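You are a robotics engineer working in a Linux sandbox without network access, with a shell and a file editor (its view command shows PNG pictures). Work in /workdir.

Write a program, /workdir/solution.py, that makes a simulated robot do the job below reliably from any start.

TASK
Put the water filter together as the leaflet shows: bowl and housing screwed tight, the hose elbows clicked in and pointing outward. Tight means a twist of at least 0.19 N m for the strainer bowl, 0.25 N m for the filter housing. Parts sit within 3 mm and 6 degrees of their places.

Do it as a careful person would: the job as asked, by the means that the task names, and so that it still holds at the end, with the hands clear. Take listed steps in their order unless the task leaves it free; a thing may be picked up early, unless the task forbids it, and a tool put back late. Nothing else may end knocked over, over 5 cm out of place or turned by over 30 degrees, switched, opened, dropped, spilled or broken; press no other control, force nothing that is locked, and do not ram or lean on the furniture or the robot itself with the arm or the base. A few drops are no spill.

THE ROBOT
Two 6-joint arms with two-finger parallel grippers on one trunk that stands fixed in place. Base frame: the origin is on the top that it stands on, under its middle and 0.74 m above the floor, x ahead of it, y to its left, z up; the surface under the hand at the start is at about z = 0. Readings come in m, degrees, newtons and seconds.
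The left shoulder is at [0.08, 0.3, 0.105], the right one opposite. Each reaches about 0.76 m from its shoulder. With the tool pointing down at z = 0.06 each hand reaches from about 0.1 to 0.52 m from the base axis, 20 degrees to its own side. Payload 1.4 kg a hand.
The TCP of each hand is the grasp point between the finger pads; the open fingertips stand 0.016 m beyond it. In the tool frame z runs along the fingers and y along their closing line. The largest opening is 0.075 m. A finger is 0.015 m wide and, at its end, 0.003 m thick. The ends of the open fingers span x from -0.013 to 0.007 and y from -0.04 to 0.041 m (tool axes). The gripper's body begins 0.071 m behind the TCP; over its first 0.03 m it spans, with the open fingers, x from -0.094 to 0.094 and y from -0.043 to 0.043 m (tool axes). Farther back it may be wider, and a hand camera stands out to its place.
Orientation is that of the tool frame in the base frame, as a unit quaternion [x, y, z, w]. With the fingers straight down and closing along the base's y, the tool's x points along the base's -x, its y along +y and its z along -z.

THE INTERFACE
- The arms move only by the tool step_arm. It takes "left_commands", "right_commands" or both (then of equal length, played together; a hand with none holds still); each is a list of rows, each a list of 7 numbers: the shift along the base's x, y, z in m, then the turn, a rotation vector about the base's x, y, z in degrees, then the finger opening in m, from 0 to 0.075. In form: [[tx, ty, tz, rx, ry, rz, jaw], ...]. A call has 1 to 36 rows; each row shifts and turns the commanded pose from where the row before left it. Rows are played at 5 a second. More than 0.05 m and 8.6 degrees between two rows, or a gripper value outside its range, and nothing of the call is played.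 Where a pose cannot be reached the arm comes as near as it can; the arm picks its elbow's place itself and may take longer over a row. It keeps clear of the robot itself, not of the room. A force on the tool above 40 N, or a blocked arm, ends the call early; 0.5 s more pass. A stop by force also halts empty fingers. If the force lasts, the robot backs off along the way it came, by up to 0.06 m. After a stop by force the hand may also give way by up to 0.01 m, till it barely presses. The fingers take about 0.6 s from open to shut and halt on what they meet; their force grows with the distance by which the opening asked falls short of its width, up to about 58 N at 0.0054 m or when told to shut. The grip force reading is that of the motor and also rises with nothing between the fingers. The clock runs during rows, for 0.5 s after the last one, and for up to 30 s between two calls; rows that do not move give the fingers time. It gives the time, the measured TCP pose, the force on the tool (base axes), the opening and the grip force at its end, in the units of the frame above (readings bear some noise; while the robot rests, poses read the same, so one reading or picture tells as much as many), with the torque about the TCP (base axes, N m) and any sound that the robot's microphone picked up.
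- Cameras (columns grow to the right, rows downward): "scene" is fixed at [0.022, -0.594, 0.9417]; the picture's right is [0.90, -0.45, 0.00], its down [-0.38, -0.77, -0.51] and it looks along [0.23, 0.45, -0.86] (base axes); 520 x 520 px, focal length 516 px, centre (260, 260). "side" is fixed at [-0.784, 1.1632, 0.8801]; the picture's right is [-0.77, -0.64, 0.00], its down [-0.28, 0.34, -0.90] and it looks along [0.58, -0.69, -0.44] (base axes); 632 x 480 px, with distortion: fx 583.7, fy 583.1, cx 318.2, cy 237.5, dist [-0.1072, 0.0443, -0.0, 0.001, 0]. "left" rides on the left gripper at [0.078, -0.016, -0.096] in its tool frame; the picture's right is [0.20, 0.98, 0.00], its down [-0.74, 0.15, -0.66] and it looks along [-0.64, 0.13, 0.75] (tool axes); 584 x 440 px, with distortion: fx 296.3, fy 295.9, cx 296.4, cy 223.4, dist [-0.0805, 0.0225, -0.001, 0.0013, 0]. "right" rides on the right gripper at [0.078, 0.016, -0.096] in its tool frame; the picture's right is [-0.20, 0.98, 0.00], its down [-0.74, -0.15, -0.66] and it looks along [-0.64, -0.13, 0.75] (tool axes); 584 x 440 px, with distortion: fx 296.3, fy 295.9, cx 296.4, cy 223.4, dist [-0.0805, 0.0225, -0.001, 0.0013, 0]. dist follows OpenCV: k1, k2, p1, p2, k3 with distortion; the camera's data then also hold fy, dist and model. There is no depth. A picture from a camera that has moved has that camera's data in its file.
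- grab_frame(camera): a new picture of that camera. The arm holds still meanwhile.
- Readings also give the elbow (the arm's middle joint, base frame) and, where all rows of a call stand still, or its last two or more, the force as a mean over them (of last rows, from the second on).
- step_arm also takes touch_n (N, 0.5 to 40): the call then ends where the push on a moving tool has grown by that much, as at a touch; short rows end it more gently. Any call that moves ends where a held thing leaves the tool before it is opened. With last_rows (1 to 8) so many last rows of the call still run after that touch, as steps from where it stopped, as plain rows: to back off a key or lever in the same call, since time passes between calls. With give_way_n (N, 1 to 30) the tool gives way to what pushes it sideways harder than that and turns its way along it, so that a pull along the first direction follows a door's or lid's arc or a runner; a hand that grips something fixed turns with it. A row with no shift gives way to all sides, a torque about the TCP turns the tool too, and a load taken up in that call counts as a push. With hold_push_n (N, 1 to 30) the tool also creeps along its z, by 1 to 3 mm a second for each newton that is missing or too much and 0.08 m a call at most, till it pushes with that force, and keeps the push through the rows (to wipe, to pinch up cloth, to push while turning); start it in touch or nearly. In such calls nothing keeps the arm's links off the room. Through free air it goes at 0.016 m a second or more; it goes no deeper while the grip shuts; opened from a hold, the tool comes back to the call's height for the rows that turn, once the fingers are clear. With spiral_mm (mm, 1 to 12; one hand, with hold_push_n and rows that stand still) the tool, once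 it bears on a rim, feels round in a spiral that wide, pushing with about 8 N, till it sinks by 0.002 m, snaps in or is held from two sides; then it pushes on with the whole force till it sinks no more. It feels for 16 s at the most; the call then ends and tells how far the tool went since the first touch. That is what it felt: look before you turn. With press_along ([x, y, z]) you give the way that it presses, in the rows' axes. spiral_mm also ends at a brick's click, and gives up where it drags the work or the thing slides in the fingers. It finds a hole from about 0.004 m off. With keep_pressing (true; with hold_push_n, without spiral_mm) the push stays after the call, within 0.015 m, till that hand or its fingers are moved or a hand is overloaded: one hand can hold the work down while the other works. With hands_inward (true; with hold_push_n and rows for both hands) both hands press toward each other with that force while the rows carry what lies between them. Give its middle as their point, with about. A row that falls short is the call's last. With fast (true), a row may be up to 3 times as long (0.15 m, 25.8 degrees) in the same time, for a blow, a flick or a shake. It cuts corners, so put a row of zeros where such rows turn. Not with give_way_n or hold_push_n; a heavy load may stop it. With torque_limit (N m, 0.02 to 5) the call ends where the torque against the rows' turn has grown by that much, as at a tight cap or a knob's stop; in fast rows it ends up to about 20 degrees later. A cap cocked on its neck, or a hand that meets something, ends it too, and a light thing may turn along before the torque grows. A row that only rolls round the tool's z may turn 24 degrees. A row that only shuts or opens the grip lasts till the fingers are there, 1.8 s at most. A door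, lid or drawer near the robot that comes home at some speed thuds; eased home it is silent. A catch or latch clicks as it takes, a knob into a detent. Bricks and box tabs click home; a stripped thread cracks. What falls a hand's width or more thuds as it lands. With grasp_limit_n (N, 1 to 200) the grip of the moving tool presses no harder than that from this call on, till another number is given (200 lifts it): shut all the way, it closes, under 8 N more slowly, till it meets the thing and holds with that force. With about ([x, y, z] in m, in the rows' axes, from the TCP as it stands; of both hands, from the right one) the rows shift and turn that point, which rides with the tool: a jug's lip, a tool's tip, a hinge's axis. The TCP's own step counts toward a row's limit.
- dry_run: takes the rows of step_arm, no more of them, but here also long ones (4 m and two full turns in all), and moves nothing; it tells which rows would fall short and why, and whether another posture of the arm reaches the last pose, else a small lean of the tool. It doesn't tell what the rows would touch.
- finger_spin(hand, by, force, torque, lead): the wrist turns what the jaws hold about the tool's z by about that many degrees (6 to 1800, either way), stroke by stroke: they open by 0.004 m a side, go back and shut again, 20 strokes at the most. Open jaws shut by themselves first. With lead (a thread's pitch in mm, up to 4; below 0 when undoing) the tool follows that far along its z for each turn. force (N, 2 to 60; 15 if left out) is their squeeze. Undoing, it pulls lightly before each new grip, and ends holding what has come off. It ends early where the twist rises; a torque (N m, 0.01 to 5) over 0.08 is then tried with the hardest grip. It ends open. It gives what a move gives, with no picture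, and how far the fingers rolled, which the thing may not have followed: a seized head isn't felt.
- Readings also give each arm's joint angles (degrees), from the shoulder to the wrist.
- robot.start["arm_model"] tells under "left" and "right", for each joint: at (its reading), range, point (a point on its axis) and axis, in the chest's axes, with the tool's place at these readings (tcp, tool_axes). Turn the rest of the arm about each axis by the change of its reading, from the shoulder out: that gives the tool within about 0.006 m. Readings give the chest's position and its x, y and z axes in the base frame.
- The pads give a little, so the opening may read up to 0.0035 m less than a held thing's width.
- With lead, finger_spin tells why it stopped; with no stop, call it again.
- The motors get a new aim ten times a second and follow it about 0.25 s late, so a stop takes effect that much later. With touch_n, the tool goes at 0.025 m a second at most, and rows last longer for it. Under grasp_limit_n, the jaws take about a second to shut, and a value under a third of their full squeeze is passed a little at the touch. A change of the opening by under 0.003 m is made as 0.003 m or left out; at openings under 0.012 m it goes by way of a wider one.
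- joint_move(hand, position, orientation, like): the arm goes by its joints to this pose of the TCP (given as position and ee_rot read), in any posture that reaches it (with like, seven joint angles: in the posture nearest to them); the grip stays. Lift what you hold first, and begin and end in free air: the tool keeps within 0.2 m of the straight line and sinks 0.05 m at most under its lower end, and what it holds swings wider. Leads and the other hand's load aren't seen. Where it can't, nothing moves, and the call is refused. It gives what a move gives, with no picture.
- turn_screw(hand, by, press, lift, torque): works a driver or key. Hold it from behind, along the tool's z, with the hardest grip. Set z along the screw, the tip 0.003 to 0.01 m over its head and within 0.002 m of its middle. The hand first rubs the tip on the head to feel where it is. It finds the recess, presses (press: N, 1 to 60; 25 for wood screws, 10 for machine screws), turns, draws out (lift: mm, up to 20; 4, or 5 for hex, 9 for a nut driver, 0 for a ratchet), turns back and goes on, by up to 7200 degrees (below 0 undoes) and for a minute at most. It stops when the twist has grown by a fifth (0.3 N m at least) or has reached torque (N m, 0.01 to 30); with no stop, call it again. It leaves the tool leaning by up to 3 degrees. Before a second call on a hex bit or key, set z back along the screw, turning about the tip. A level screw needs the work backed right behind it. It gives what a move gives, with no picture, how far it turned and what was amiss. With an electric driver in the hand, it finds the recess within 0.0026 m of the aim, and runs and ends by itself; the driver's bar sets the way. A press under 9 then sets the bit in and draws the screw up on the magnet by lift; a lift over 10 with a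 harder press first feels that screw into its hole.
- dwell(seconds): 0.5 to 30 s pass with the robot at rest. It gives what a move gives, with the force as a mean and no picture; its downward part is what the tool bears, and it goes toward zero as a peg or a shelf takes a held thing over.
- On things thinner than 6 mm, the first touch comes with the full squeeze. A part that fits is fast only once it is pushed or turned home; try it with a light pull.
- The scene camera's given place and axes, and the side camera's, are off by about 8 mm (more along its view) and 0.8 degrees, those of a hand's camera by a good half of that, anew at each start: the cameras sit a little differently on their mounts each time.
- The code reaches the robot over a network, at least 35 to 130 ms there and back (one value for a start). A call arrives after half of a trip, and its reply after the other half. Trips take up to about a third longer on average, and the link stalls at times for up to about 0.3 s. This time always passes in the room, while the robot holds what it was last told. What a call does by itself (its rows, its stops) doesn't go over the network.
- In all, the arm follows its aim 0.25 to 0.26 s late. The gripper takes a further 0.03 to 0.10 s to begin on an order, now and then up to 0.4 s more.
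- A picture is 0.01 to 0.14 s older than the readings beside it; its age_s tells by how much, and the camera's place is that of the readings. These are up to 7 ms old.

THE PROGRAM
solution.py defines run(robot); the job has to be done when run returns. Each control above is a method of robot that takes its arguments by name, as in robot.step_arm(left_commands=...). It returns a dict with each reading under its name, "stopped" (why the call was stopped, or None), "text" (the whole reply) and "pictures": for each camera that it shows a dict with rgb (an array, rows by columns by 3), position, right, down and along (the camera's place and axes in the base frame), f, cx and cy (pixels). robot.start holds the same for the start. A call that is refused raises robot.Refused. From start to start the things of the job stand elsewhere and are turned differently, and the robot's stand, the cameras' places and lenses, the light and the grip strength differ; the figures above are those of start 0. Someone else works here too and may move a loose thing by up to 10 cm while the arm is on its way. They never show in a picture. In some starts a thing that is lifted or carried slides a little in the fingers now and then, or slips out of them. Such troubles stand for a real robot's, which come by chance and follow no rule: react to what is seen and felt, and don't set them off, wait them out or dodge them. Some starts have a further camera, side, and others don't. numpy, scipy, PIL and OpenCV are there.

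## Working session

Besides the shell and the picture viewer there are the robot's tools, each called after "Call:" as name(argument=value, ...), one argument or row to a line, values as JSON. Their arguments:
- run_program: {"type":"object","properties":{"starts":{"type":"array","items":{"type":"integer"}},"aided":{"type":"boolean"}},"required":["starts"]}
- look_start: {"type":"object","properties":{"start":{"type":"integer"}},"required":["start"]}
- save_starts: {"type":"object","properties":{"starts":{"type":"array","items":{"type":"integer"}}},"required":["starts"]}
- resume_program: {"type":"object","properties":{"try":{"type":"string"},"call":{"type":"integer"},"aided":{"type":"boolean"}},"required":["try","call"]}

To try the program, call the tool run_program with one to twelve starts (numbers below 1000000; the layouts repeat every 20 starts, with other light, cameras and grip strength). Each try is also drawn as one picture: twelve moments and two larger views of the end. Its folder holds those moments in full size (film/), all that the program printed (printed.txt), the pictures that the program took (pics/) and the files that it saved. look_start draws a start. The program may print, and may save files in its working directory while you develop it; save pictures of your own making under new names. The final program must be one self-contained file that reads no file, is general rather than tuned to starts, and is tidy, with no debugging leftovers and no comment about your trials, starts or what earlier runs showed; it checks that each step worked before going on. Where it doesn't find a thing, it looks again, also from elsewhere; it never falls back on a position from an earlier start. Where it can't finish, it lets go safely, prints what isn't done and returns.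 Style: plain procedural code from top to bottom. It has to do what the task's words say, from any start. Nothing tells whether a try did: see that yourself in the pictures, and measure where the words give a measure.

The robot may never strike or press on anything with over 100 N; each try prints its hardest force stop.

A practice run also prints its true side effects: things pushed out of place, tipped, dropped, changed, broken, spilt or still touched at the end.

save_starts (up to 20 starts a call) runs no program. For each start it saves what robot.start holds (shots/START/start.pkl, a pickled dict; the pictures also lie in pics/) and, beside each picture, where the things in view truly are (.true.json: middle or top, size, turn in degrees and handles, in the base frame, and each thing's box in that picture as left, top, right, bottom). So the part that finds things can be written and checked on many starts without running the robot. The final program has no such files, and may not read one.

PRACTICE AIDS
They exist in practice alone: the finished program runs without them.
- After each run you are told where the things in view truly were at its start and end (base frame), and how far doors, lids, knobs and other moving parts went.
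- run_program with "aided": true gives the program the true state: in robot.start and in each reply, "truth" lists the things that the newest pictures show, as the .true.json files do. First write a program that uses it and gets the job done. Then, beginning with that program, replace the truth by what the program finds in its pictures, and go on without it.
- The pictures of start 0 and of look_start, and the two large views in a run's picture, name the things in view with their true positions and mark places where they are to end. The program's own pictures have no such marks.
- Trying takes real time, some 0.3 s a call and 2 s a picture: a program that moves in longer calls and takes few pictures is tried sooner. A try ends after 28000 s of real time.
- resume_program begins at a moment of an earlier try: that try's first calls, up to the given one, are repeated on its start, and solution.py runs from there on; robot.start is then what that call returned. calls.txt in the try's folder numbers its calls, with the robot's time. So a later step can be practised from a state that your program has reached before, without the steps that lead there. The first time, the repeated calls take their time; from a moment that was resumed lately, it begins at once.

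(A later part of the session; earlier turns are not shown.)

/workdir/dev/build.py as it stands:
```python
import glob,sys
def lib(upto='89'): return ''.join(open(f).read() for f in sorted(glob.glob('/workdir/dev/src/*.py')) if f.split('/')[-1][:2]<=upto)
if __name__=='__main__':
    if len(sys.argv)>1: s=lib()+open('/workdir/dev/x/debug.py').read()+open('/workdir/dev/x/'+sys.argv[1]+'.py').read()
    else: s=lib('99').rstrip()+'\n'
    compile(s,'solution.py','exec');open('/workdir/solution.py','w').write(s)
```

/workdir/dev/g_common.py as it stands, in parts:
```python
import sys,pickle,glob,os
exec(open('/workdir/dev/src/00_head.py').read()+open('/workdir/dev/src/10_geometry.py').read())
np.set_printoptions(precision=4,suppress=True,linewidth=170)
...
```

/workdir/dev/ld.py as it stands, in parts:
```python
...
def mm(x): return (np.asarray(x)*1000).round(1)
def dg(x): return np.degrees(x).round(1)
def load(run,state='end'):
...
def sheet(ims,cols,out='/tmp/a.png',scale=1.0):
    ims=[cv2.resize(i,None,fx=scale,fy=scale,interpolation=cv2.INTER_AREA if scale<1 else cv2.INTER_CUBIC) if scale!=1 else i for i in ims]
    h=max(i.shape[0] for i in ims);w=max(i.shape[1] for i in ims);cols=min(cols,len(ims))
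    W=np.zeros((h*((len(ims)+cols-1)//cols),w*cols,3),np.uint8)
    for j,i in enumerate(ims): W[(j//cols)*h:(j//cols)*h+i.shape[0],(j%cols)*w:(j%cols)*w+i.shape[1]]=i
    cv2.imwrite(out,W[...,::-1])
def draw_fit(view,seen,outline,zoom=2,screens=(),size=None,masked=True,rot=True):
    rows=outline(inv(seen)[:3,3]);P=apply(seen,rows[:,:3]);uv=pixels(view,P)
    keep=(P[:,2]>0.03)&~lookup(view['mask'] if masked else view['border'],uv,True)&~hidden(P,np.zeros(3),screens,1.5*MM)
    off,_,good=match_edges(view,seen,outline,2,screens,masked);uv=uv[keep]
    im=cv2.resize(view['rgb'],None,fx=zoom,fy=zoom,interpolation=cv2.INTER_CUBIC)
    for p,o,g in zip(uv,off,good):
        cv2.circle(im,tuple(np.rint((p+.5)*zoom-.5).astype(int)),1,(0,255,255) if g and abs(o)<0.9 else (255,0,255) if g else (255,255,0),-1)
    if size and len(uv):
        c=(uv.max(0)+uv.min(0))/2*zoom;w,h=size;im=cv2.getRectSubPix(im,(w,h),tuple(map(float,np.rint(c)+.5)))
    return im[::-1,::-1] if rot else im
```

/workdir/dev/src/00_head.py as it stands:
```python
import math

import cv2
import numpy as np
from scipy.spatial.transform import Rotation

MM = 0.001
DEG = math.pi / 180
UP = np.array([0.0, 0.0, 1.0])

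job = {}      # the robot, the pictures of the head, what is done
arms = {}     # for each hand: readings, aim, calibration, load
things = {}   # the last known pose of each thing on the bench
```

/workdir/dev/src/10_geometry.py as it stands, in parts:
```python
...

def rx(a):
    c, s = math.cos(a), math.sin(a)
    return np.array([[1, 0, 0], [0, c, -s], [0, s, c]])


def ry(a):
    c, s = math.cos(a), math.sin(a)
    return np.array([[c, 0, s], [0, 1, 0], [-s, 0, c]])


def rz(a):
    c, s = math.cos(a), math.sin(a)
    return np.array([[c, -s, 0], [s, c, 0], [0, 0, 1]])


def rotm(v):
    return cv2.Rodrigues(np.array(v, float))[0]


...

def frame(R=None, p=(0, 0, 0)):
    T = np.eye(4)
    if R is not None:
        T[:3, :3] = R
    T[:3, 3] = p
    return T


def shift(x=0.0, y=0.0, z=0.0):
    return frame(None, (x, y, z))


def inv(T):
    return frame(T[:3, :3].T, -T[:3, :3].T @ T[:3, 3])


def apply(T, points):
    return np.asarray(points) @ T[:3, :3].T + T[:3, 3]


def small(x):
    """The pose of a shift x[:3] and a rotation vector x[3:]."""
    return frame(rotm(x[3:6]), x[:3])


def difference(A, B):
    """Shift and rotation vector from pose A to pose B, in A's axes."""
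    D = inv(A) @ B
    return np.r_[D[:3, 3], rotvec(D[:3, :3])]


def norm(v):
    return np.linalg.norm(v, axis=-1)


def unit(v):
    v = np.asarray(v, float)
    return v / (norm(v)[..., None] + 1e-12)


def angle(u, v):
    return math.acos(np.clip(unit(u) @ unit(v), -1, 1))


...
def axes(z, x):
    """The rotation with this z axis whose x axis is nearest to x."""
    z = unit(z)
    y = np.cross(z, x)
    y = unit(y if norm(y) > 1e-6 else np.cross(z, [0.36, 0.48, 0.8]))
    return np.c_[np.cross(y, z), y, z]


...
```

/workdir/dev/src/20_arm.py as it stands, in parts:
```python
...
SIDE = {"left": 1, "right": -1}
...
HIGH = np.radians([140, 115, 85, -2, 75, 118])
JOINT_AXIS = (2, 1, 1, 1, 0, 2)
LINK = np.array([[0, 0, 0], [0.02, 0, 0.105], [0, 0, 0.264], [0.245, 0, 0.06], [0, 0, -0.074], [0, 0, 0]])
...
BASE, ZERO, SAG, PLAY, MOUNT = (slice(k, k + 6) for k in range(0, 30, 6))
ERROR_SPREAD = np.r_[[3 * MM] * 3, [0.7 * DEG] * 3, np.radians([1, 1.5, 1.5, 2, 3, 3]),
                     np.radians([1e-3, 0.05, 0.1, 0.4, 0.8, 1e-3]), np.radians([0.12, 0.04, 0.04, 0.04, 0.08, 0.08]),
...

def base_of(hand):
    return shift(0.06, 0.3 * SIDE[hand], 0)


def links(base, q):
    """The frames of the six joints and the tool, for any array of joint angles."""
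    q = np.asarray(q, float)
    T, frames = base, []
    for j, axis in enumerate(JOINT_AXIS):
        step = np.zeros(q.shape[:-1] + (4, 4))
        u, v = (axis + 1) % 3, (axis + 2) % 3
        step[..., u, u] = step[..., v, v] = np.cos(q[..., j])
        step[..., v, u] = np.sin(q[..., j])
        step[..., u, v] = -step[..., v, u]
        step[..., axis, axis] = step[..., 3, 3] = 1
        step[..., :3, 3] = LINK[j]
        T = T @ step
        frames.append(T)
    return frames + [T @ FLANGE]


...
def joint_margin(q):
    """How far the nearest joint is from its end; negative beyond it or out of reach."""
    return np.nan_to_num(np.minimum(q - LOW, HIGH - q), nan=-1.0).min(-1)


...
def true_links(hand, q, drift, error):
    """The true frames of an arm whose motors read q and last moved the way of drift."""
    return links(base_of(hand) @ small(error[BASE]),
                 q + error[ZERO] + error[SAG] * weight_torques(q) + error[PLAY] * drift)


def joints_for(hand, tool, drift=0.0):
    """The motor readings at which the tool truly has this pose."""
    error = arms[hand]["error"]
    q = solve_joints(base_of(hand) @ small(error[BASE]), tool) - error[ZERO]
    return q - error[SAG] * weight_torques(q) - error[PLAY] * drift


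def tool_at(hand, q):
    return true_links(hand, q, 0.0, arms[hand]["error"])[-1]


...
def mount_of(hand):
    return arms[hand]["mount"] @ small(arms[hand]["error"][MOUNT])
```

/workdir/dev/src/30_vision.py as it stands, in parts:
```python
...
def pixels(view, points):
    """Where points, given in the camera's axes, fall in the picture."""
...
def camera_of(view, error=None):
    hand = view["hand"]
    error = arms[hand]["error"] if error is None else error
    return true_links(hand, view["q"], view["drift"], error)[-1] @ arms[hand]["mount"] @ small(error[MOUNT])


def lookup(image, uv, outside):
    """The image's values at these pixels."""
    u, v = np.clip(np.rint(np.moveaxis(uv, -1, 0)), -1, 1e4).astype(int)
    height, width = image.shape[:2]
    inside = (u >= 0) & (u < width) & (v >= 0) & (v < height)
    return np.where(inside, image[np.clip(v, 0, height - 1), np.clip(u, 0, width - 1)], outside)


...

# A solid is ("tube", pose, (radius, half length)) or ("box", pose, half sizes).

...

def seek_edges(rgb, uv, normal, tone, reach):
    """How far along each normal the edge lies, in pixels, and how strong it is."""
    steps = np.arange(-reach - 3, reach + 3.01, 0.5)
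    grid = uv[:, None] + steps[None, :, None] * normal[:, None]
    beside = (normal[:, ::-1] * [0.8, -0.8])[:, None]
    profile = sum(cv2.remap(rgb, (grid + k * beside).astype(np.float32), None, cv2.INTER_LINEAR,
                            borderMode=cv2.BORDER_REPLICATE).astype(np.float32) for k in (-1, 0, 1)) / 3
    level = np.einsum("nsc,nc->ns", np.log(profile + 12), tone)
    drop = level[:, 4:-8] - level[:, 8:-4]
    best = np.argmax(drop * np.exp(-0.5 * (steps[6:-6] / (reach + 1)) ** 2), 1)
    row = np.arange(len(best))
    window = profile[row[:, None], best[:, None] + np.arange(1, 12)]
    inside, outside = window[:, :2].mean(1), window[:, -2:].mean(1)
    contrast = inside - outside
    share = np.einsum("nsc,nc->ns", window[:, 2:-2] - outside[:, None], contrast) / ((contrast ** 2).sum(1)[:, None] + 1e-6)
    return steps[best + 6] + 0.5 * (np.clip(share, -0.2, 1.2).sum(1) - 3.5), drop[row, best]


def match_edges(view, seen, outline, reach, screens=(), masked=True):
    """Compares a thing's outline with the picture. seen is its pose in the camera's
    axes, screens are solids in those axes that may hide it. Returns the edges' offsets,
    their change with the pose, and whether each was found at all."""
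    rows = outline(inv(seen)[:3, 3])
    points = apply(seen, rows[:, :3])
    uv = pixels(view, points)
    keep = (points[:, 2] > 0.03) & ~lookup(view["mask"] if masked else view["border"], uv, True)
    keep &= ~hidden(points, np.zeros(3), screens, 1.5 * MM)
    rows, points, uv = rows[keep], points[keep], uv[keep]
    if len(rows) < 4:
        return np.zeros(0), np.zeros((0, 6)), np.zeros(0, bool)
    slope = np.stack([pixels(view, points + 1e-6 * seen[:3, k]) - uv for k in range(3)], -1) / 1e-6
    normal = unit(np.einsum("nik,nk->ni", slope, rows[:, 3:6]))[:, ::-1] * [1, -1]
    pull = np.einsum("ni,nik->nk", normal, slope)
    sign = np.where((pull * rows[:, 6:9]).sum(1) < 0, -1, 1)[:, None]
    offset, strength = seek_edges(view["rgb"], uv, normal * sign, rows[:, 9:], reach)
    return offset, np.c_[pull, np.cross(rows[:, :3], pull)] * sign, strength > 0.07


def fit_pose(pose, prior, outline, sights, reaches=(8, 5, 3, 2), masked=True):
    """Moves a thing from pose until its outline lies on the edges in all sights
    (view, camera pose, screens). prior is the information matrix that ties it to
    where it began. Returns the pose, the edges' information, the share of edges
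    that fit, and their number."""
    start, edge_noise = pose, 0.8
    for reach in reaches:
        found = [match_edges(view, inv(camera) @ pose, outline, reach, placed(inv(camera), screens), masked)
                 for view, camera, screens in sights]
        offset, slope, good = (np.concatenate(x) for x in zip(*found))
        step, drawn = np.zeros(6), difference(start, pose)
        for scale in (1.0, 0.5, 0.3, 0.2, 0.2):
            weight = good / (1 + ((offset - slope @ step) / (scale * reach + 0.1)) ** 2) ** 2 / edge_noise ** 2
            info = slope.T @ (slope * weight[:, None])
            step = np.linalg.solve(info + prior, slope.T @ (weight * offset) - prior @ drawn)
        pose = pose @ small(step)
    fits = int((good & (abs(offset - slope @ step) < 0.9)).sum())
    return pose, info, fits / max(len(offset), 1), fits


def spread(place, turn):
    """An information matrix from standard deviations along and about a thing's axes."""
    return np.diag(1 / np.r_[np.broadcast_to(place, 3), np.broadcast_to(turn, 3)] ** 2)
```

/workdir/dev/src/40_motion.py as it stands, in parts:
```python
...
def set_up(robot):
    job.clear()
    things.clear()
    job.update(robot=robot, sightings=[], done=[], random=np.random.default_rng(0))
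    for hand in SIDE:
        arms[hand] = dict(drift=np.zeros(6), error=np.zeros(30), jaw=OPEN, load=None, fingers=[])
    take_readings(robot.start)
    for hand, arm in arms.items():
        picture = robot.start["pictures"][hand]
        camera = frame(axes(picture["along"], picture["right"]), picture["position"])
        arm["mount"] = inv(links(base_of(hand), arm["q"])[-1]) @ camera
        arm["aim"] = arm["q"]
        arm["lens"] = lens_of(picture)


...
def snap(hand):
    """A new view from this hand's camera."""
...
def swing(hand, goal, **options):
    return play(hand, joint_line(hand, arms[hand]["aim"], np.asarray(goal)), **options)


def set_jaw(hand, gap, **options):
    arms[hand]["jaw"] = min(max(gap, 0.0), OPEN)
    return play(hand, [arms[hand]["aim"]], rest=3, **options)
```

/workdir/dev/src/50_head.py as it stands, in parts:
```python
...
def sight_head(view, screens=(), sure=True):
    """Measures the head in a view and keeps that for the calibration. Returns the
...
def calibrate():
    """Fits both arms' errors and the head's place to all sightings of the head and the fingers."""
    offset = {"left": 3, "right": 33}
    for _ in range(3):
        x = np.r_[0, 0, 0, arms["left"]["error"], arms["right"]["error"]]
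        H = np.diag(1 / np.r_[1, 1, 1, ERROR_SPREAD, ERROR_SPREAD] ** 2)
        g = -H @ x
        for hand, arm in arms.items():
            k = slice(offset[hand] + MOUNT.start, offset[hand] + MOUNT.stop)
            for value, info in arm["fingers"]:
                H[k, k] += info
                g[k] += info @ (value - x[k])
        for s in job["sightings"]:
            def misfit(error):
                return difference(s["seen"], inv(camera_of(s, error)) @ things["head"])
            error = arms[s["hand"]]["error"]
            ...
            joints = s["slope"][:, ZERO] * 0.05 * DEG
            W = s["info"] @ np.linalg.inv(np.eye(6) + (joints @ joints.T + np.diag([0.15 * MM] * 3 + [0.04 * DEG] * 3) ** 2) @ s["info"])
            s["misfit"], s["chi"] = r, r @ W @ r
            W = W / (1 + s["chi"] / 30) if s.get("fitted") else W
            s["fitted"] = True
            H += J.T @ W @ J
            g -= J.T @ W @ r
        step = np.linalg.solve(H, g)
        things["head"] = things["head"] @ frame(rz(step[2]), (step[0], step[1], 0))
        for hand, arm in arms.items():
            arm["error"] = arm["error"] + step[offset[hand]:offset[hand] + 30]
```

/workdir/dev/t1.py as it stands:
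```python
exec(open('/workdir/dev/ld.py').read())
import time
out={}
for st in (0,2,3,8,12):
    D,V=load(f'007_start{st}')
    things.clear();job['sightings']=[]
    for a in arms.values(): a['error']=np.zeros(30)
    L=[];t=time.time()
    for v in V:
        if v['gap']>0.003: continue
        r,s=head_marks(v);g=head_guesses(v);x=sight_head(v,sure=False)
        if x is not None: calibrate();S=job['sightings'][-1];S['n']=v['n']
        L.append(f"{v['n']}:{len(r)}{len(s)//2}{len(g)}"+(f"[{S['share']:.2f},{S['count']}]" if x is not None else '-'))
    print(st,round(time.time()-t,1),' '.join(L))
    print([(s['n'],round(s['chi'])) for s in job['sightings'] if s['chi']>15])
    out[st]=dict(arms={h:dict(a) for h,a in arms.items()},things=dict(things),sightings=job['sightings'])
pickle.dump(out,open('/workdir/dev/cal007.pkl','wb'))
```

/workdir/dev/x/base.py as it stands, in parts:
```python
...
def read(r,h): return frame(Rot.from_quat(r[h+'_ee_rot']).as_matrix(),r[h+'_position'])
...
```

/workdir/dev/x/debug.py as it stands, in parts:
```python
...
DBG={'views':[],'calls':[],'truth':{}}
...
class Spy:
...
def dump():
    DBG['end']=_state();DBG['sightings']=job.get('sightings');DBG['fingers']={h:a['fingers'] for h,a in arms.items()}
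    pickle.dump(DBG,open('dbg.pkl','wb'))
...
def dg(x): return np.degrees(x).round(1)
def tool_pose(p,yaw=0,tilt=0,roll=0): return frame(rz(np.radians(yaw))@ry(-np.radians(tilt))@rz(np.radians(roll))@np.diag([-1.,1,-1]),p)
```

View /tmp/a.png

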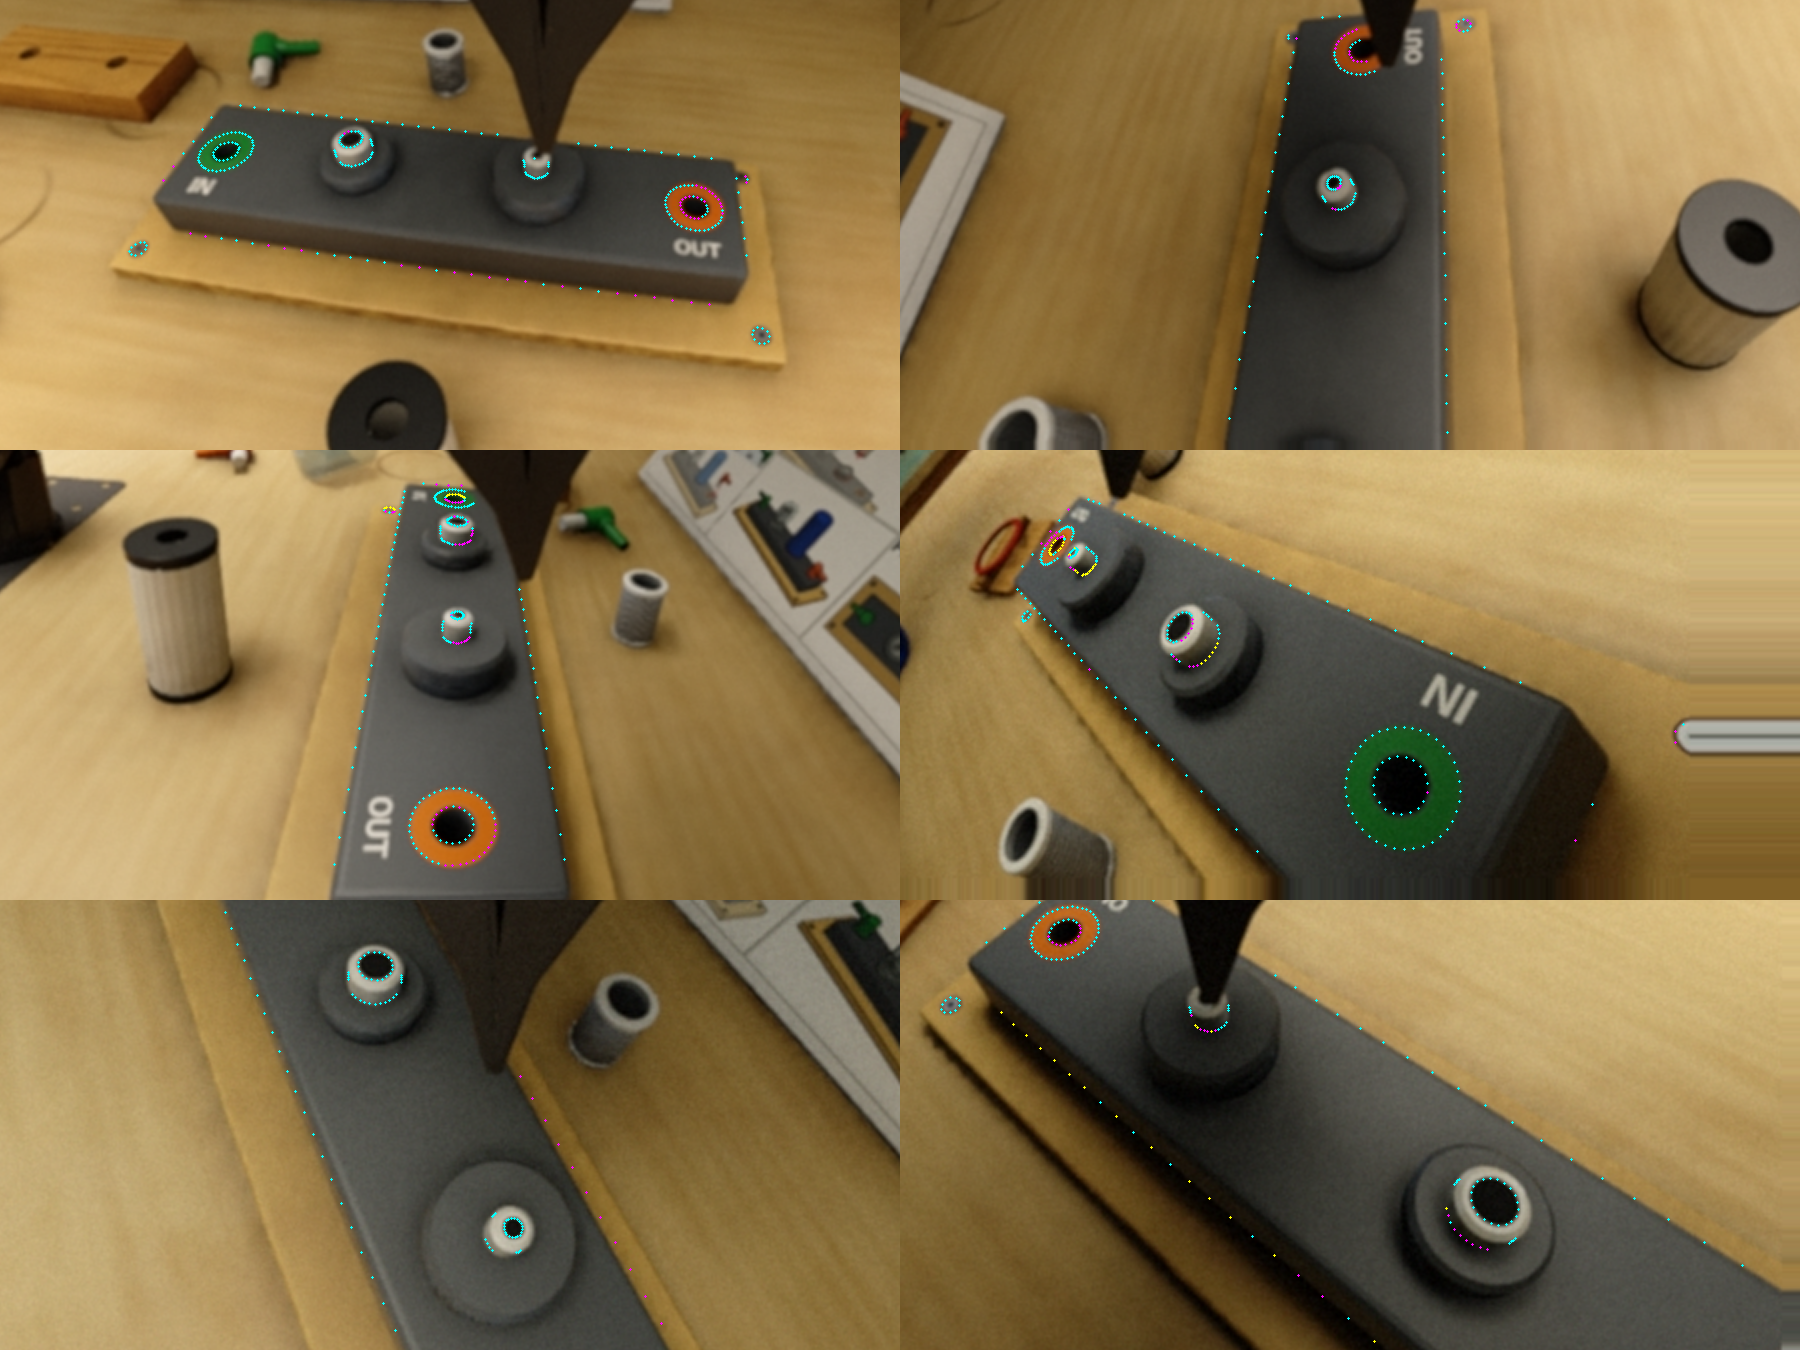

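```bash
cd /workdir/dev; python3 - <<'E'
s=open('src/30_vision.py').read()
a=s.index('# A solid is');b=s.index('def seek_edges')
s=s[:a]+s[b:]
a=s.index('def match_edges');b=s.index('def spread')
s=s[:a]+'''def match_edges(view, seen, outline, reach, screens=(), masked=True):
    """Compares a thing's outline with the picture. seen is its pose in the camera's
    axes, screens are solids in those axes that may hide it. Returns the edges' offsets,
    their change with the pose, whether each was found at all, and their tones."""
    rows = outline(inv(seen)[:3, 3])
    points = apply(seen, rows[:, :3])
    uv = pixels(view, points)
    keep = (points[:, 2] > 0.03) & ~lookup(view["mask"] if masked else view["border"], uv, True)
    keep[keep] = ~hidden(points[keep], np.zeros(3), screens, 1.5 * MM)
    rows, points, uv = rows[keep], points[keep], uv[keep]
    if len(rows) < 4:
        return np.zeros(0), np.zeros((0, 6)), np.zeros(0, bool), np.zeros((0, 3))
    slope = np.stack([pixels(view, points + 1e-6 * seen[:3, k]) - uv for k in range(3)], -1) / 1e-6
    normal = unit(np.einsum("nik,nk->ni", slope, rows[:, 3:6]))[:, ::-1] * [1, -1]
    pull = np.einsum("ni,nik->nk", normal, slope)
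    sign = np.where((pull * rows[:, 6:9]).sum(1) < 0, -1, 1)[:, None]
    offset, strength = seek_edges(view["rgb"], uv, normal * sign, rows[:, 9:], reach)
    return offset, np.c_[pull, np.cross(rows[:, :3], pull)] * sign, strength > 0.07, rows[:, 9:]


def fit_pose(pose, prior, outline, sights, reaches=(8, 5, 3, 2), masked=True):
    """Moves a thing from pose until its outline lies on the edges in all sights
    (view, camera pose, screens). prior is the information matrix that ties it to
    where it began. Blur may widen or narrow all edges of one tone a little. Returns
    the pose, the edges' information, the share of edges that fit, and their number."""
    start, edge_noise, blur = pose, 0.8, 0.3
    sights = [(view, inv(camera), placed(inv(camera), screens)) for view, camera, screens in sights]
    for reach in reaches:
        found = [match_edges(view, back @ pose, outline, reach, screens, masked) for view, back, screens in sights]
        offset, slope, good, tones = (np.concatenate(x) for x in zip(*found))
        kinds = tones @ [1, 3.1, 9.7]
        slope = np.c_[slope, kinds[:, None] == np.unique(kinds)]
        ties, drawn = np.eye(slope.shape[1]) / blur ** 2, np.zeros(slope.shape[1])
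        ties[:6, :6], drawn[:6] = prior, difference(start, pose)
        step = 0 * drawn
        for scale in (1.0, 0.5, 0.3, 0.2, 0.2):
            weight = good / (1 + ((offset - slope @ step) / (scale * reach + 0.1)) ** 2) ** 2 / edge_noise ** 2
            info = slope.T @ (slope * weight[:, None]) + ties
            step = np.linalg.solve(info, slope.T @ (weight * offset) - ties @ drawn)
        pose = pose @ small(step)
    fits = int((good & (abs(offset - slope @ step) < 0.9)).sum())
    return pose, np.linalg.inv(np.linalg.inv(info)[:6, :6]) - prior, fits / max(len(offset), 1), fits


'''+s[b:]
open('src/30_vision.py','w').write(s)
open('src/15_solids.py','w').write('''# ---------------------------------------------------------------- solids
# A solid is (is it round?, pose, half sizes): a box, or a cylinder along its z.

def tube(radius, low, high, x=0.0, y=0.0):
    return True, shift(x, y, (low + high) / 2), np.array([radius, radius, (high - low) / 2])


def rod(start, end, radius):
    start, end = np.array(start, float), np.array(end, float)
    return True, frame(axes(end - start, UP), (start + end) / 2), np.array([radius, radius, norm(end - start) / 2])


def box(low, high):
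    low, high = np.array(low, float), np.array(high, float)
    return False, frame(None, (low + high) / 2), (high - low) / 2


def placed(T, solids):
    return [(is_round, T @ pose, half) for is_round, pose, half in solids]


def hidden(points, eye, solids, pad=0.0):
    """Which points lie behind or in one of the solids, seen from the eye (or eyes)."""
    result = np.zeros(np.broadcast_shapes(np.shape(points), np.shape(eye))[:-1], bool)
    for is_round, pose, half in solids:
        back, half = inv(pose), half + pad
        p = apply(back, points)
        d = apply(back, eye) - p + 1e-12
        a, b = (-half - p) / d, (half - p) / d
        enter, leave = np.minimum(a, b), np.maximum(a, b)
        if is_round:
            A, B = (d[..., :2] ** 2).sum(-1), (p[..., :2] * d[..., :2]).sum(-1)
            root = np.sqrt(np.maximum(B * B - A * ((p[..., :2] ** 2).sum(-1) - half[0] ** 2), 0))
            enter[..., 0], leave[..., 0] = (-B - root) / A, (-B + root) / A
        result |= np.maximum(enter.max(-1), 0) < np.minimum(leave.min(-1), 1)
    return result


def outside(points, is_round, half):
    """How far points, given in a solid's axes, are outside of it."""
    d = abs(points) - half
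    d[..., 0] = np.where(is_round, np.hypot(points[..., 0], points[..., 1]) - half[..., 0], d[..., 0])
    d[..., 1] = np.where(is_round, -1, d[..., 1])
    return norm(np.maximum(d, 0)) + np.minimum(d.max(-1), 0)


def skin(solids, spacing):
    """Points all over the solids' surfaces."""
    points = []
    for is_round, pose, half in solids:
        counts = np.ceil(2 * half / spacing).astype(int) + 1 + 2 * is_round * np.array([1, 1, 0])
        grid = np.stack(np.meshgrid(*(np.linspace(-1, 1, n) for n in counts)), -1).reshape(-1, 3)
        grid = grid[abs(grid).max(1) > 0.999]
        if is_round:
            grid[:, :2] = unit(grid[:, :2]) * abs(grid[:, :2]).max(1)[:, None]
        points.append(apply(pose, grid * half))
    return np.vstack(points)


def nearness(poses, points, solids, cap=0.04):
    """For each pose of a cloud of points, its distance from the solids, up to cap."""
    is_round, backs, halves = (np.array(x) for x in zip(*[(r, inv(pose), half) for r, pose, half in solids]))
    middle = (points.max(0) + points.min(0)) / 2
    centres = np.einsum("sij,nj->nsi", backs[:, :3], poses @ np.r_[middle, 1])
    near = np.argwhere(outside(centres, is_round, halves) - norm(points - middle).max() < cap)
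    result = np.full(len(poses), cap)
    for k in range(0, len(near), 2000):
        n, s = near[k:k + 2000].T
        T = (backs[s] @ poses[n]).astype(np.float32)
        local = points.astype(np.float32) @ T[:, :3, :3].transpose(0, 2, 1) + T[:, None, :3, 3]
        np.minimum.at(result, n, outside(local, is_round[s, None], halves[s, None].astype(np.float32)).min(1))
    return result


''')
s=open('src/10_geometry.py').read()
s=s.replace('''def frame(R=None, p=(0, 0, 0)):
    T = np.eye(4)
    if R is not None:
        T[:3, :3] = R
    T[:3, 3] = p
    return T
''','''def frame(R=None, p=(0, 0, 0)):
    """The pose, or array of poses, with this rotation and place."""
    R = np.eye(3) if R is None else R
    T = np.zeros(np.broadcast_shapes(R.shape[:-2], np.shape(p)[:-1]) + (4, 4))
    T[..., :3, :3], T[..., :3, 3], T[..., 3, 3] = R, p, 1
    return T
''').replace('''def inv(T):
    return frame(T[:3, :3].T, -T[:3, :3].T @ T[:3, 3])
''','''def inv(T):
    return np.linalg.inv(T)
''').replace('''def apply(T, points):
    return np.asarray(points) @ T[:3, :3].T + T[:3, 3]
''','''def apply(T, points):
    if T.ndim > 2:
        return np.asarray(points) @ T[..., :3, :3].swapaxes(-1, -2) + T[..., None, :3, 3]
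    return np.asarray(points) @ T[:3, :3].T + T[:3, 3]
''').replace('''    z = unit(z)
    y = np.cross(z, x)
    y = unit(y if norm(y) > 1e-6 else np.cross(z, [0.36, 0.48, 0.8]))
    return np.c_[np.cross(y, z), y, z]
''','''    z = unit(z)
    y = unit(np.cross(z, x) + 1e-7 * np.cross(z, [0.8, 0.48, 0.36]))
    return np.stack(np.broadcast_arrays(np.cross(y, z), y, z), -1)
''').replace("(norm(v)[..., None] + 1e-12)","np.maximum(norm(v), 1e-12)[..., None]")
a=s.index('def rx(a)');b=s.index('def rotm')
s=s[:a]+'''def turned(axis, a):
    """The pose, or array of poses, turned by a about one of the axes."""
    T = np.zeros(np.shape(a) + (4, 4))
    u, v = (axis + 1) % 3, (axis + 2) % 3
    T[..., u, u] = T[..., v, v] = np.cos(a)
    T[..., v, u], T[..., u, v] = np.sin(a), -np.sin(a)
    T[..., axis, axis] = T[..., 3, 3] = 1
    return T


'''+s[b:]
open('src/10_geometry.py','w').write(s)
s=open('src/20_arm.py').read()
a=s.index('        step = np.zeros(q.shape');b=s.index('        step[..., :3, 3] = LINK')
s=s[:a]+'        step = turned(axis, q[..., j])\n'+s[b:]
open('src/20_arm.py','w').write(s)
s=open('src/50_head.py').read()
s=s.replace("things[\"head\"] @ frame(rz(step[2]), (step[0], step[1], 0))","things[\"head\"] @ shift(step[0], step[1]) @ turned(Z, step[2])")
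open('src/50_head.py','w').write(s)
s=open('src/00_head.py').read()
s=s.replace("UP = np","X, Y, Z = range(3)\nUP = np")
open('src/00_head.py','w').write(s)
s=open('src/20_arm.py').read().replace("JOINT_AXIS = (2, 1, 1, 1, 0, 2)","JOINT_AXIS = (Z, Y, Y, Y, X, Z)");open('src/20_arm.py','w').write(s)
s=open('x/debug.py').read()
s=s.replace("frame(rz(np.radians(yaw))@ry(-np.radians(tilt))@rz(np.radians(roll))@np.diag([-1.,1,-1]),p)","shift(*p)@turned(Z,np.radians(yaw))@turned(Y,-np.radians(tilt))@turned(Z,np.radians(roll))@np.diag([-1.,1,-1,1])")
open('x/debug.py','w').write(s)
s=open('ld.py').read().replace("off,_,good=","off,_,good,_=");open('ld.py','w').write(s)
E
python3 t1.py | grep -v ':' ; python3 - <<'E'
exec(open('/workdir/dev/ld.py').read())
C=pickle.load(open('/workdir/dev/cal007.pkl','rb'))
for st,c in C.items():
    print(st,np.median([s['chi'] for s in c['sightings']]).round(1),np.percentile([s['share'] for s in c['sightings']],[0,10,50]))
    for h,a in c['arms'].items():
        e=a['error'];print('  ',h,'base',mm(e[:3]),dg(e[3:6]),'zero',dg(e[ZERO]),'sag',np.degrees(e[SAG]).round(2),'play',np.degrees(e[PLAY]).round(2),'mount',mm(e[24:27]),dg(e[27:]))
E
```

```text
[]
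[]
[(24, 40)]
[]
[(51, 16)]
0 0.9 [0.8865 0.8986 0.9688]
   left base [-0.6 -1.4  0.4] [ 0.  -0.3 -0.3] zero [-0.7  0.3 -0.2  0.7  3.7 -4.4] sag [0.   0.02 0.   0.01 0.01 0.  ] play [-0.13  0.    0.01  0.   -0.   -0.03] mount [-0.2  1.4 -0.3] [-0.2  0.   0.3]
   right base [ 0.6  1.5 -1.4] [-0.  -1.1 -0. ] zero [-0.   0.8  1.  -0.3  0.3 -3.2] sag [ 0.    0.02 -0.   -0.   -0.    0.  ] play [-0.11  0.01 -0.01 -0.   -0.    0.02] mount [ 4.1 -1.6  1.7] [0.2 0.2 0.1]
2 1.8 [0.7491 0.9493 0.9865]
   left base [-1.  -0.6 -0.9] [ 0.3 -0.4 -0.3] zero [-0.7 -0.5  0.5 -0.5  2.1  2.6] sag [ 0.    0.   -0.   -0.01  0.01  0.  ] play [-0.02  0.   -0.01 -0.    0.    0.01] mount [ 3.5 -2.4 -0.4] [0.1 0.5 0.1]
   right base [ 0.8  0.5 -2.8] [ 0.1 -1.  -0.3] zero [-0.6  0.5  0.   1.7  0.8  1. ] sag [0.   0.03 0.04 0.36 0.84 0.  ] play [-0.1   0.    0.01 -0.   -0.   -0.02] mount [ 4.6 -0.3 -4.6] [ 0.1  0.1 -0.3]
3 2.1 [0.8256 0.8809 0.9652]
   left base [-0.6  0.2 -5.8] [ 0.  -1.5 -0. ] zero [-0.   0.8 -0.1  3.4  3.1 -2.8] sag [0.   0.03 0.07 0.35 0.85 0.  ] play [-0.11  0.    0.01 -0.01 -0.03 -0.03] mount [ 0.9 -2.3 -3.4] [-0.2 -0.4 -0.2]
   right base [ 0.1  0.4 -0.1] [-0.2  0.   0.1] zero [ 0.1  0.2 -0.2  1.9  2.7  2.1] sag [ 0.    0.02 -0.01  0.32  0.45  0.  ] play [-0.11 -0.01 -0.   -0.01 -0.01 -0.02] mount [-2.8  2.4 -4.7] [-0.2 -0.1 -0. ]
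8 2.3 [0.813  0.9359 0.9818]
   left base [ 2.   1.7 -2.3] [-0.2 -1.1  0.6] zero [ 1.2  0.7 -0.   1.6 -0.9  2. ] sag [0.   0.04 0.06 0.31 0.95 0.  ] play [-0.12 -0.    0.01  0.01 -0.   -0.03] mount [ 0.   5.3 -5.9] [-0.3  0.2  0. ]
   right base [-2.2 -2.   0.2] [-0.3 -0.5  0.5] zero [ 1.1  0.1 -0.  -2.9 -0.4 -0.4] sag [0.   0.03 0.02 0.13 0.27 0.  ] play [-0.09 -0.01 -0.    0.    0.   -0.06] mount [0.2 3.  1.5] [0.1 0.2 0.1]
12 2.8 [0.7844 0.8506 0.9609]
   left base [ 1.6 -0.2 -3. ] [ 0.4 -0.5  0.5] zero [ 1.1  0.3  0.   2.2 -1.4 -0.4] sag [0.   0.04 0.07 0.05 0.53 0.  ] play [-0.11 -0.    0.01 -0.   -0.01 -0.03] mount [ 4.9 -5.  10.5] [-0.7  0.1 -0.2]
   right base [-2.  -0.2 -0.5] [-0.1 -0.8  0.4] zero [ 0.9  0.7 -0.2 -2.2 -0.8  1.7] sag [ 0.    0.03 -0.    0.24  0.71  0.  ] play [-0.1  -0.01 -0.01  0.01 -0.02 -0.02] mount [-5.3  0.5  8.6] [-0.6  0.3  0.5]
```

```bash
cd /workdir/dev; python3 - <<'E'
s=open('src/20_arm.py').read()
a=s.index('ERROR_SPREAD = ');b=s.index('def base_of')
s=s[:a]+'''ERROR_USUAL = np.r_[0, 0, -2 * MM, np.radians([0, -0.7, 0, 0, 0.4, 0, 0, 0, 0]),
                    np.radians([0, 0.03, 0.04, 0.28, 0.7, 0, -0.11, 0, 0, 0, -0.01, -0.03]), np.zeros(6)]
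ERROR_SPREAD = np.r_[[2.5 * MM] * 3, np.radians([0.4, 0.6, 0.5, 1, 1, 1, 2.2, 2.5, 3]),
                     np.radians([1e-3, 0.03, 0.06, 0.2, 0.4, 1e-3, 0.04, 0.02, 0.02, 0.02, 0.04, 0.04]),
                     [4.5 * MM] * 3, [0.45 * DEG] * 3]


'''+s[b:]
open('src/20_arm.py','w').write(s)
s=open('src/50_head.py').read()
s=s.replace("        g = -H @ x\n","        g = H @ (np.r_[0, 0, 0, ERROR_USUAL, ERROR_USUAL] - x)\n")
open('src/50_head.py','w').write(s)
s=open('src/40_motion.py').read()
s=s.replace("error=np.zeros(30)","error=ERROR_USUAL")
open('src/40_motion.py','w').write(s)
s=open('t1.py').read().replace("np.zeros(30)","ERROR_USUAL");open('t1.py','w').write(s)
E
cat > x/e5.py <<'E'
GP=np.array([[0,.04,.016],[0,-.04,.016],[0.094,.043,-.071],[0.094,-.043,-.071],[-0.094,.06,-.071],[-0.094,-.06,-.071],[0,.08,-.06],[0,-.08,-.06],[-0.044,0,-0.17]])
def path_ok(h,a0,a1,zmin,xmax,avoid=None):
    P=apply(tool_at(h,a0+(a1-a0)*np.linspace(0,1,16)[:,None]),GP)
    if avoid is not None and norm(P[...,None,:]-avoid).min()<0.1: return False
    return P[...,2].min()>zmin and (P[...,0]-np.clip(P[...,2],0,0.27)*0.3).max()<xmax
def look(h,tgt,n,dist,down,zmin=0.105,xmax=0.45,avoid=None,head=False,rows=(-0.45,-0.2)):
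    rng=job['random'];s=SIDE[h];k=tries=0;dirs=[]
    while k<n and tries<40000:
        tries+=1
        T=tool_pose([0,0,0],rng.uniform(-120,100)*s,rng.uniform(-20,120),rng.uniform(-170,170));C=T@mount_of(h)
        d=C[:3,:3]@unit([rng.uniform(-.2,.2),rng.uniform(*rows),1])
        if not down[0]<-d[2]<down[1]: continue
        if any(angle(d,e)<0.6*(1-tries/20000) for e in dirs): continue
        T[:3,3]=tgt-d*rng.uniform(*dist)-C[:3,3]
        q=joints_for(h,T)
        if joint_margin(q)<4*DEG or not path_ok(h,arms[h]['aim'],q,zmin,xmax,avoid) or q[0]*s<-1.4: continue
        try: swing(h,q,rest=3)
        except job['robot'].Refused as e: print('refused',str(e)[:80]);continue
        v=snap(h);k+=1;dirs.append(d)
        if head and sight_head(v,sure=False) is not None: calibrate()
    print(h,'looked',k,len(DBG['views']))
def truth(name): return [t for t in DBG['truth0'] if t['name']==name]
def run(robot):
  try:
    set_up(Spy(robot));rng=job['random']
    DBG['truth0']=robot.start['truth'];print(type(DBG['truth0']),str(DBG['truth0'])[:300])
    park={h:np.radians([25*SIDE[h],-10,5,-10,0,0]) for h in SIDE}
    for h in SIDE: swing(h,park[h])
    for h in SIDE:
        s=SIDE[h]
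        swing(h,np.radians([25*s,-25,22,-5,0,0]))
        for j in (0.075,0.05,0.025,0.008,0.0):
            set_jaw(h,j);snap(h)
        for q in [(-35,-25,22,-5,0,0),(-35,0,-3,-5,0,35)]:
            swing(h,np.radians(q)*[s,1,1,1,s,s],rest=3)
            if sight_head(snap(h),sure=False) is not None: calibrate()
        swing(h,np.radians([-30*s,-5,0,-10,0,0]))
        look(h,apply(things['head'],[0,0,0.04]),12,(0.17,0.3),(0.6,1),head=True,xmax=0.43)
        swing(h,np.radians([-30*s,-5,0,-10,0,0]));swing(h,park[h])
    look('right',np.array([0.271,-0.29,0.02]),6,(0.13,0.17),(0.4,1),zmin=0.05)
    swing('right',park['right'])
    look('right',np.array([0.502,-0.279,0.03]),6,(0.15,0.2),(0.4,1),zmin=0.07,xmax=0.55)
    swing('right',park['right'])
    look('left',np.array([0.26,0.431,0.01]),6,(0.12,0.15),(0.4,1),zmin=0.04)
    swing('left',park['left'])
    for roll,jaw in ((0,0.075),(90,0.075),(-90,0.02)):
        set_jaw('left',jaw)
        swing('left',np.radians([-40,-8,3,-8,0,roll]),rest=3)
        F=true_links('left',arms['left']['q'],0,arms['left']['error']);T=F[-1]
        avoid=np.vstack([apply(T,GP),F[3][:3,3],F[2][:3,3],(F[3][:3,3]+F[2][:3,3])/2])
        look('right',apply(T,[-0.02,0,-0.09]),7,(0.24,0.36),(-0.5,0.8),avoid=avoid,rows=(-0.35,-0.25))
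        swing('right',park['right'])
  finally: dump()
E
python3 build.py e5
```

```text
(no output)
```

Call:
run_program(
  starts=[0],
  aided=true,
)

```text
start 0: the program ran to its end; ended at 428 s after 184 calls; force stops 0; side effects: none; picture: runs/008_start0/film.png
truly, at the start (base frame, m): gauze strainer middle [0.287, 0.211, 0.02], turned -105.0 degrees; seal ring middle [0.271, -0.29, 0.02], turned 65.0 degrees; filter cartridge middle [0.287, -0.459, 0.04], turned 159.0 degrees; strainer bowl middle [0.162, 0.207, 0.024], turned 65.0 degrees; filter housing middle [0.502, -0.279, 0.029], turned -43.0 degrees; hose elbow middle [0.26, 0.431, 0.008], turned 85.0 degrees; hose elbow middle [0.219, 0.08, 0.014], turned 53.0 degrees; elbow block middle [0.375, 0.29, 0.013], turned -90.0 degrees; seal rest middle [0.271, -0.29, 0.009], turned -115.0 degrees; filter leaflet middle [0.591, 0.039, 0.133], turned -82.0 degrees
truly, at the end (base frame, m): gauze strainer middle [0.287, 0.211, 0.02], turned -105.0 degrees; seal ring middle [0.271, -0.29, 0.02], turned 65.0 degrees; filter cartridge middle [0.287, -0.459, 0.04], turned 159.0 degrees; strainer bowl middle [0.162, 0.207, 0.024], turned 65.0 degrees; filter housing middle [0.502, -0.279, 0.029], turned -43.0 degrees; hose elbow middle [0.26, 0.431, 0.008], turned 85.0 degrees; hose elbow middle [0.219, 0.08, 0.014], turned 53.0 degrees; seal rest middle [0.271, -0.29, 0.009], turned -115.0 degrees; elbow block middle [0.375, 0.29, 0.013], turned -90.0 degrees; filter leaflet middle [0.591, 0.039, 0.133], turned -82.0 degrees
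<class 'list'> [{'name': 'gauze strainer', 'centre': [0.287, 0.211, 0.02], 'size': [0.026, 0.026, 0.04], 'yaw': -105.0, 'tilt': 0, 'foot_top_z': [0.0, 0.04]}, {'name': 'seal ring', 'centre': [0.271, -0.29, 0.02], 'size': [0.057, 0.057, 0.004], 'yaw': 65.0, 'tilt': 0, 'foot_top_z': [0.018, 0.022]}, {'name': 'filter
left looked 12 19
right looked 12 38
   [call 99 step_arm stopped: None ["right hand out of reach, approached as far as the arm can: row 21 (row 21: the arm would meet the robot's body; short by 0.002 m and 4.0 degrees)"] ]
   [call 101 step_arm stopped: None ["right hand out of reach, approached as far as the arm can: row 1 (row 1: the arm would meet the robot's body; short by 0.002 m and 3.0 degrees)"] ]
   [call 103 step_arm stopped: None ["right hand out of reach, approached as far as the arm can: row 1 (row 1: the arm would meet the robot's body; short by 0.001 m and 3.0 degrees)"] ]
right looked 6 44
right looked 6 50
left looked 6 56
right looked 7 63
right looked 7 70
right looked 7 77
```

```bash
cd /workdir/dev; python3 -c "
exec(open('ld.py').read())
D,V=load('008_start0')
print([dg(v['q']) for v in V[38:44]])
for i in (98,100): print(D['calls'][i][2]['text'][:400])
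ims=[]
for r,p in ((range(38,44),[0.271,-0.29,0.02]),(range(44,50),[0.502,-0.279,0.03]),(range(50,56),[0.26,0.431,0.01])):
  for i in r:
    v=V[i];uv=pixels(v,apply(inv(camera_of(v)),p));ims.append(cv2.resize(cv2.getRectSubPix(v['rgb'],(200,200),tuple(map(float,uv))),None,fx=1.5,fy=1.5,interpolation=cv2.INTER_CUBIC)[::-1,::-1])
sheet(ims,6)
sheet([v['rgb'] for v in V[56:77]],5,'/tmp/b.png',0.62)
"
```

```text
[array([ 11.2, -18.7,  38.8, -37.1, -18.5, -36.2]), array([ 14.6, -17.9,  40.9, -32.6,  -0.6,  91.5]), array([-25.2, -11.2,  38.7, -14.1,   8.3, -90.2]), array([  4.3, -42.5,  53.5, -42.1, -12.4, -15.4]), array([  4.3, -42.5,  53.5, -42.1, -12.4, -15.4]), array([  4.3, -42.5,  53.5, -42.1, -12.4, -15.4])]
time: 210.3
left_position: [0.273, 0.397, 0.2014]
left_ee_rot: [-0.214, 0.968, 0.027, 0.128]
left_force: [0.6, 0.5, -0.4]
left_ft_torque: [0.0, -0.03, -0.03]
left_finger_gap: 0.0
left_grasp_force: 44.3
left_joint angles: [-24.5, -9.8, 0.0, 95.1, 79.6, 90.1, 0.4]
left_elbow: [0.037, 0.2899, 0.3651]
right_position: [0.2419, -0.3106, 0.0851]
right_ee_rot: [0.122, 0.951, -0.057, 0.28]
right_force: [0.
time: 211.2
left_position: [0.273, 0.397, 0.2014]
left_ee_rot: [-0.214, 0.968, 0.027, 0.128]
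left_force: [0.4, -0.4, 0.6]
left_ft_torque: [-0.02, -0.01, 0.03]
left_finger_gap: 0.0
left_grasp_force: 44.5
left_joint angles: [-24.5, -9.8, 0.0, 95.1, 79.6, 90.1, 0.4]
left_elbow: [0.037, 0.2899, 0.3651]
right_position: [0.2419, -0.3106, 0.0851]
right_ee_rot: [0.122, 0.951, -0.057, 0.28]
right_force: [0
```

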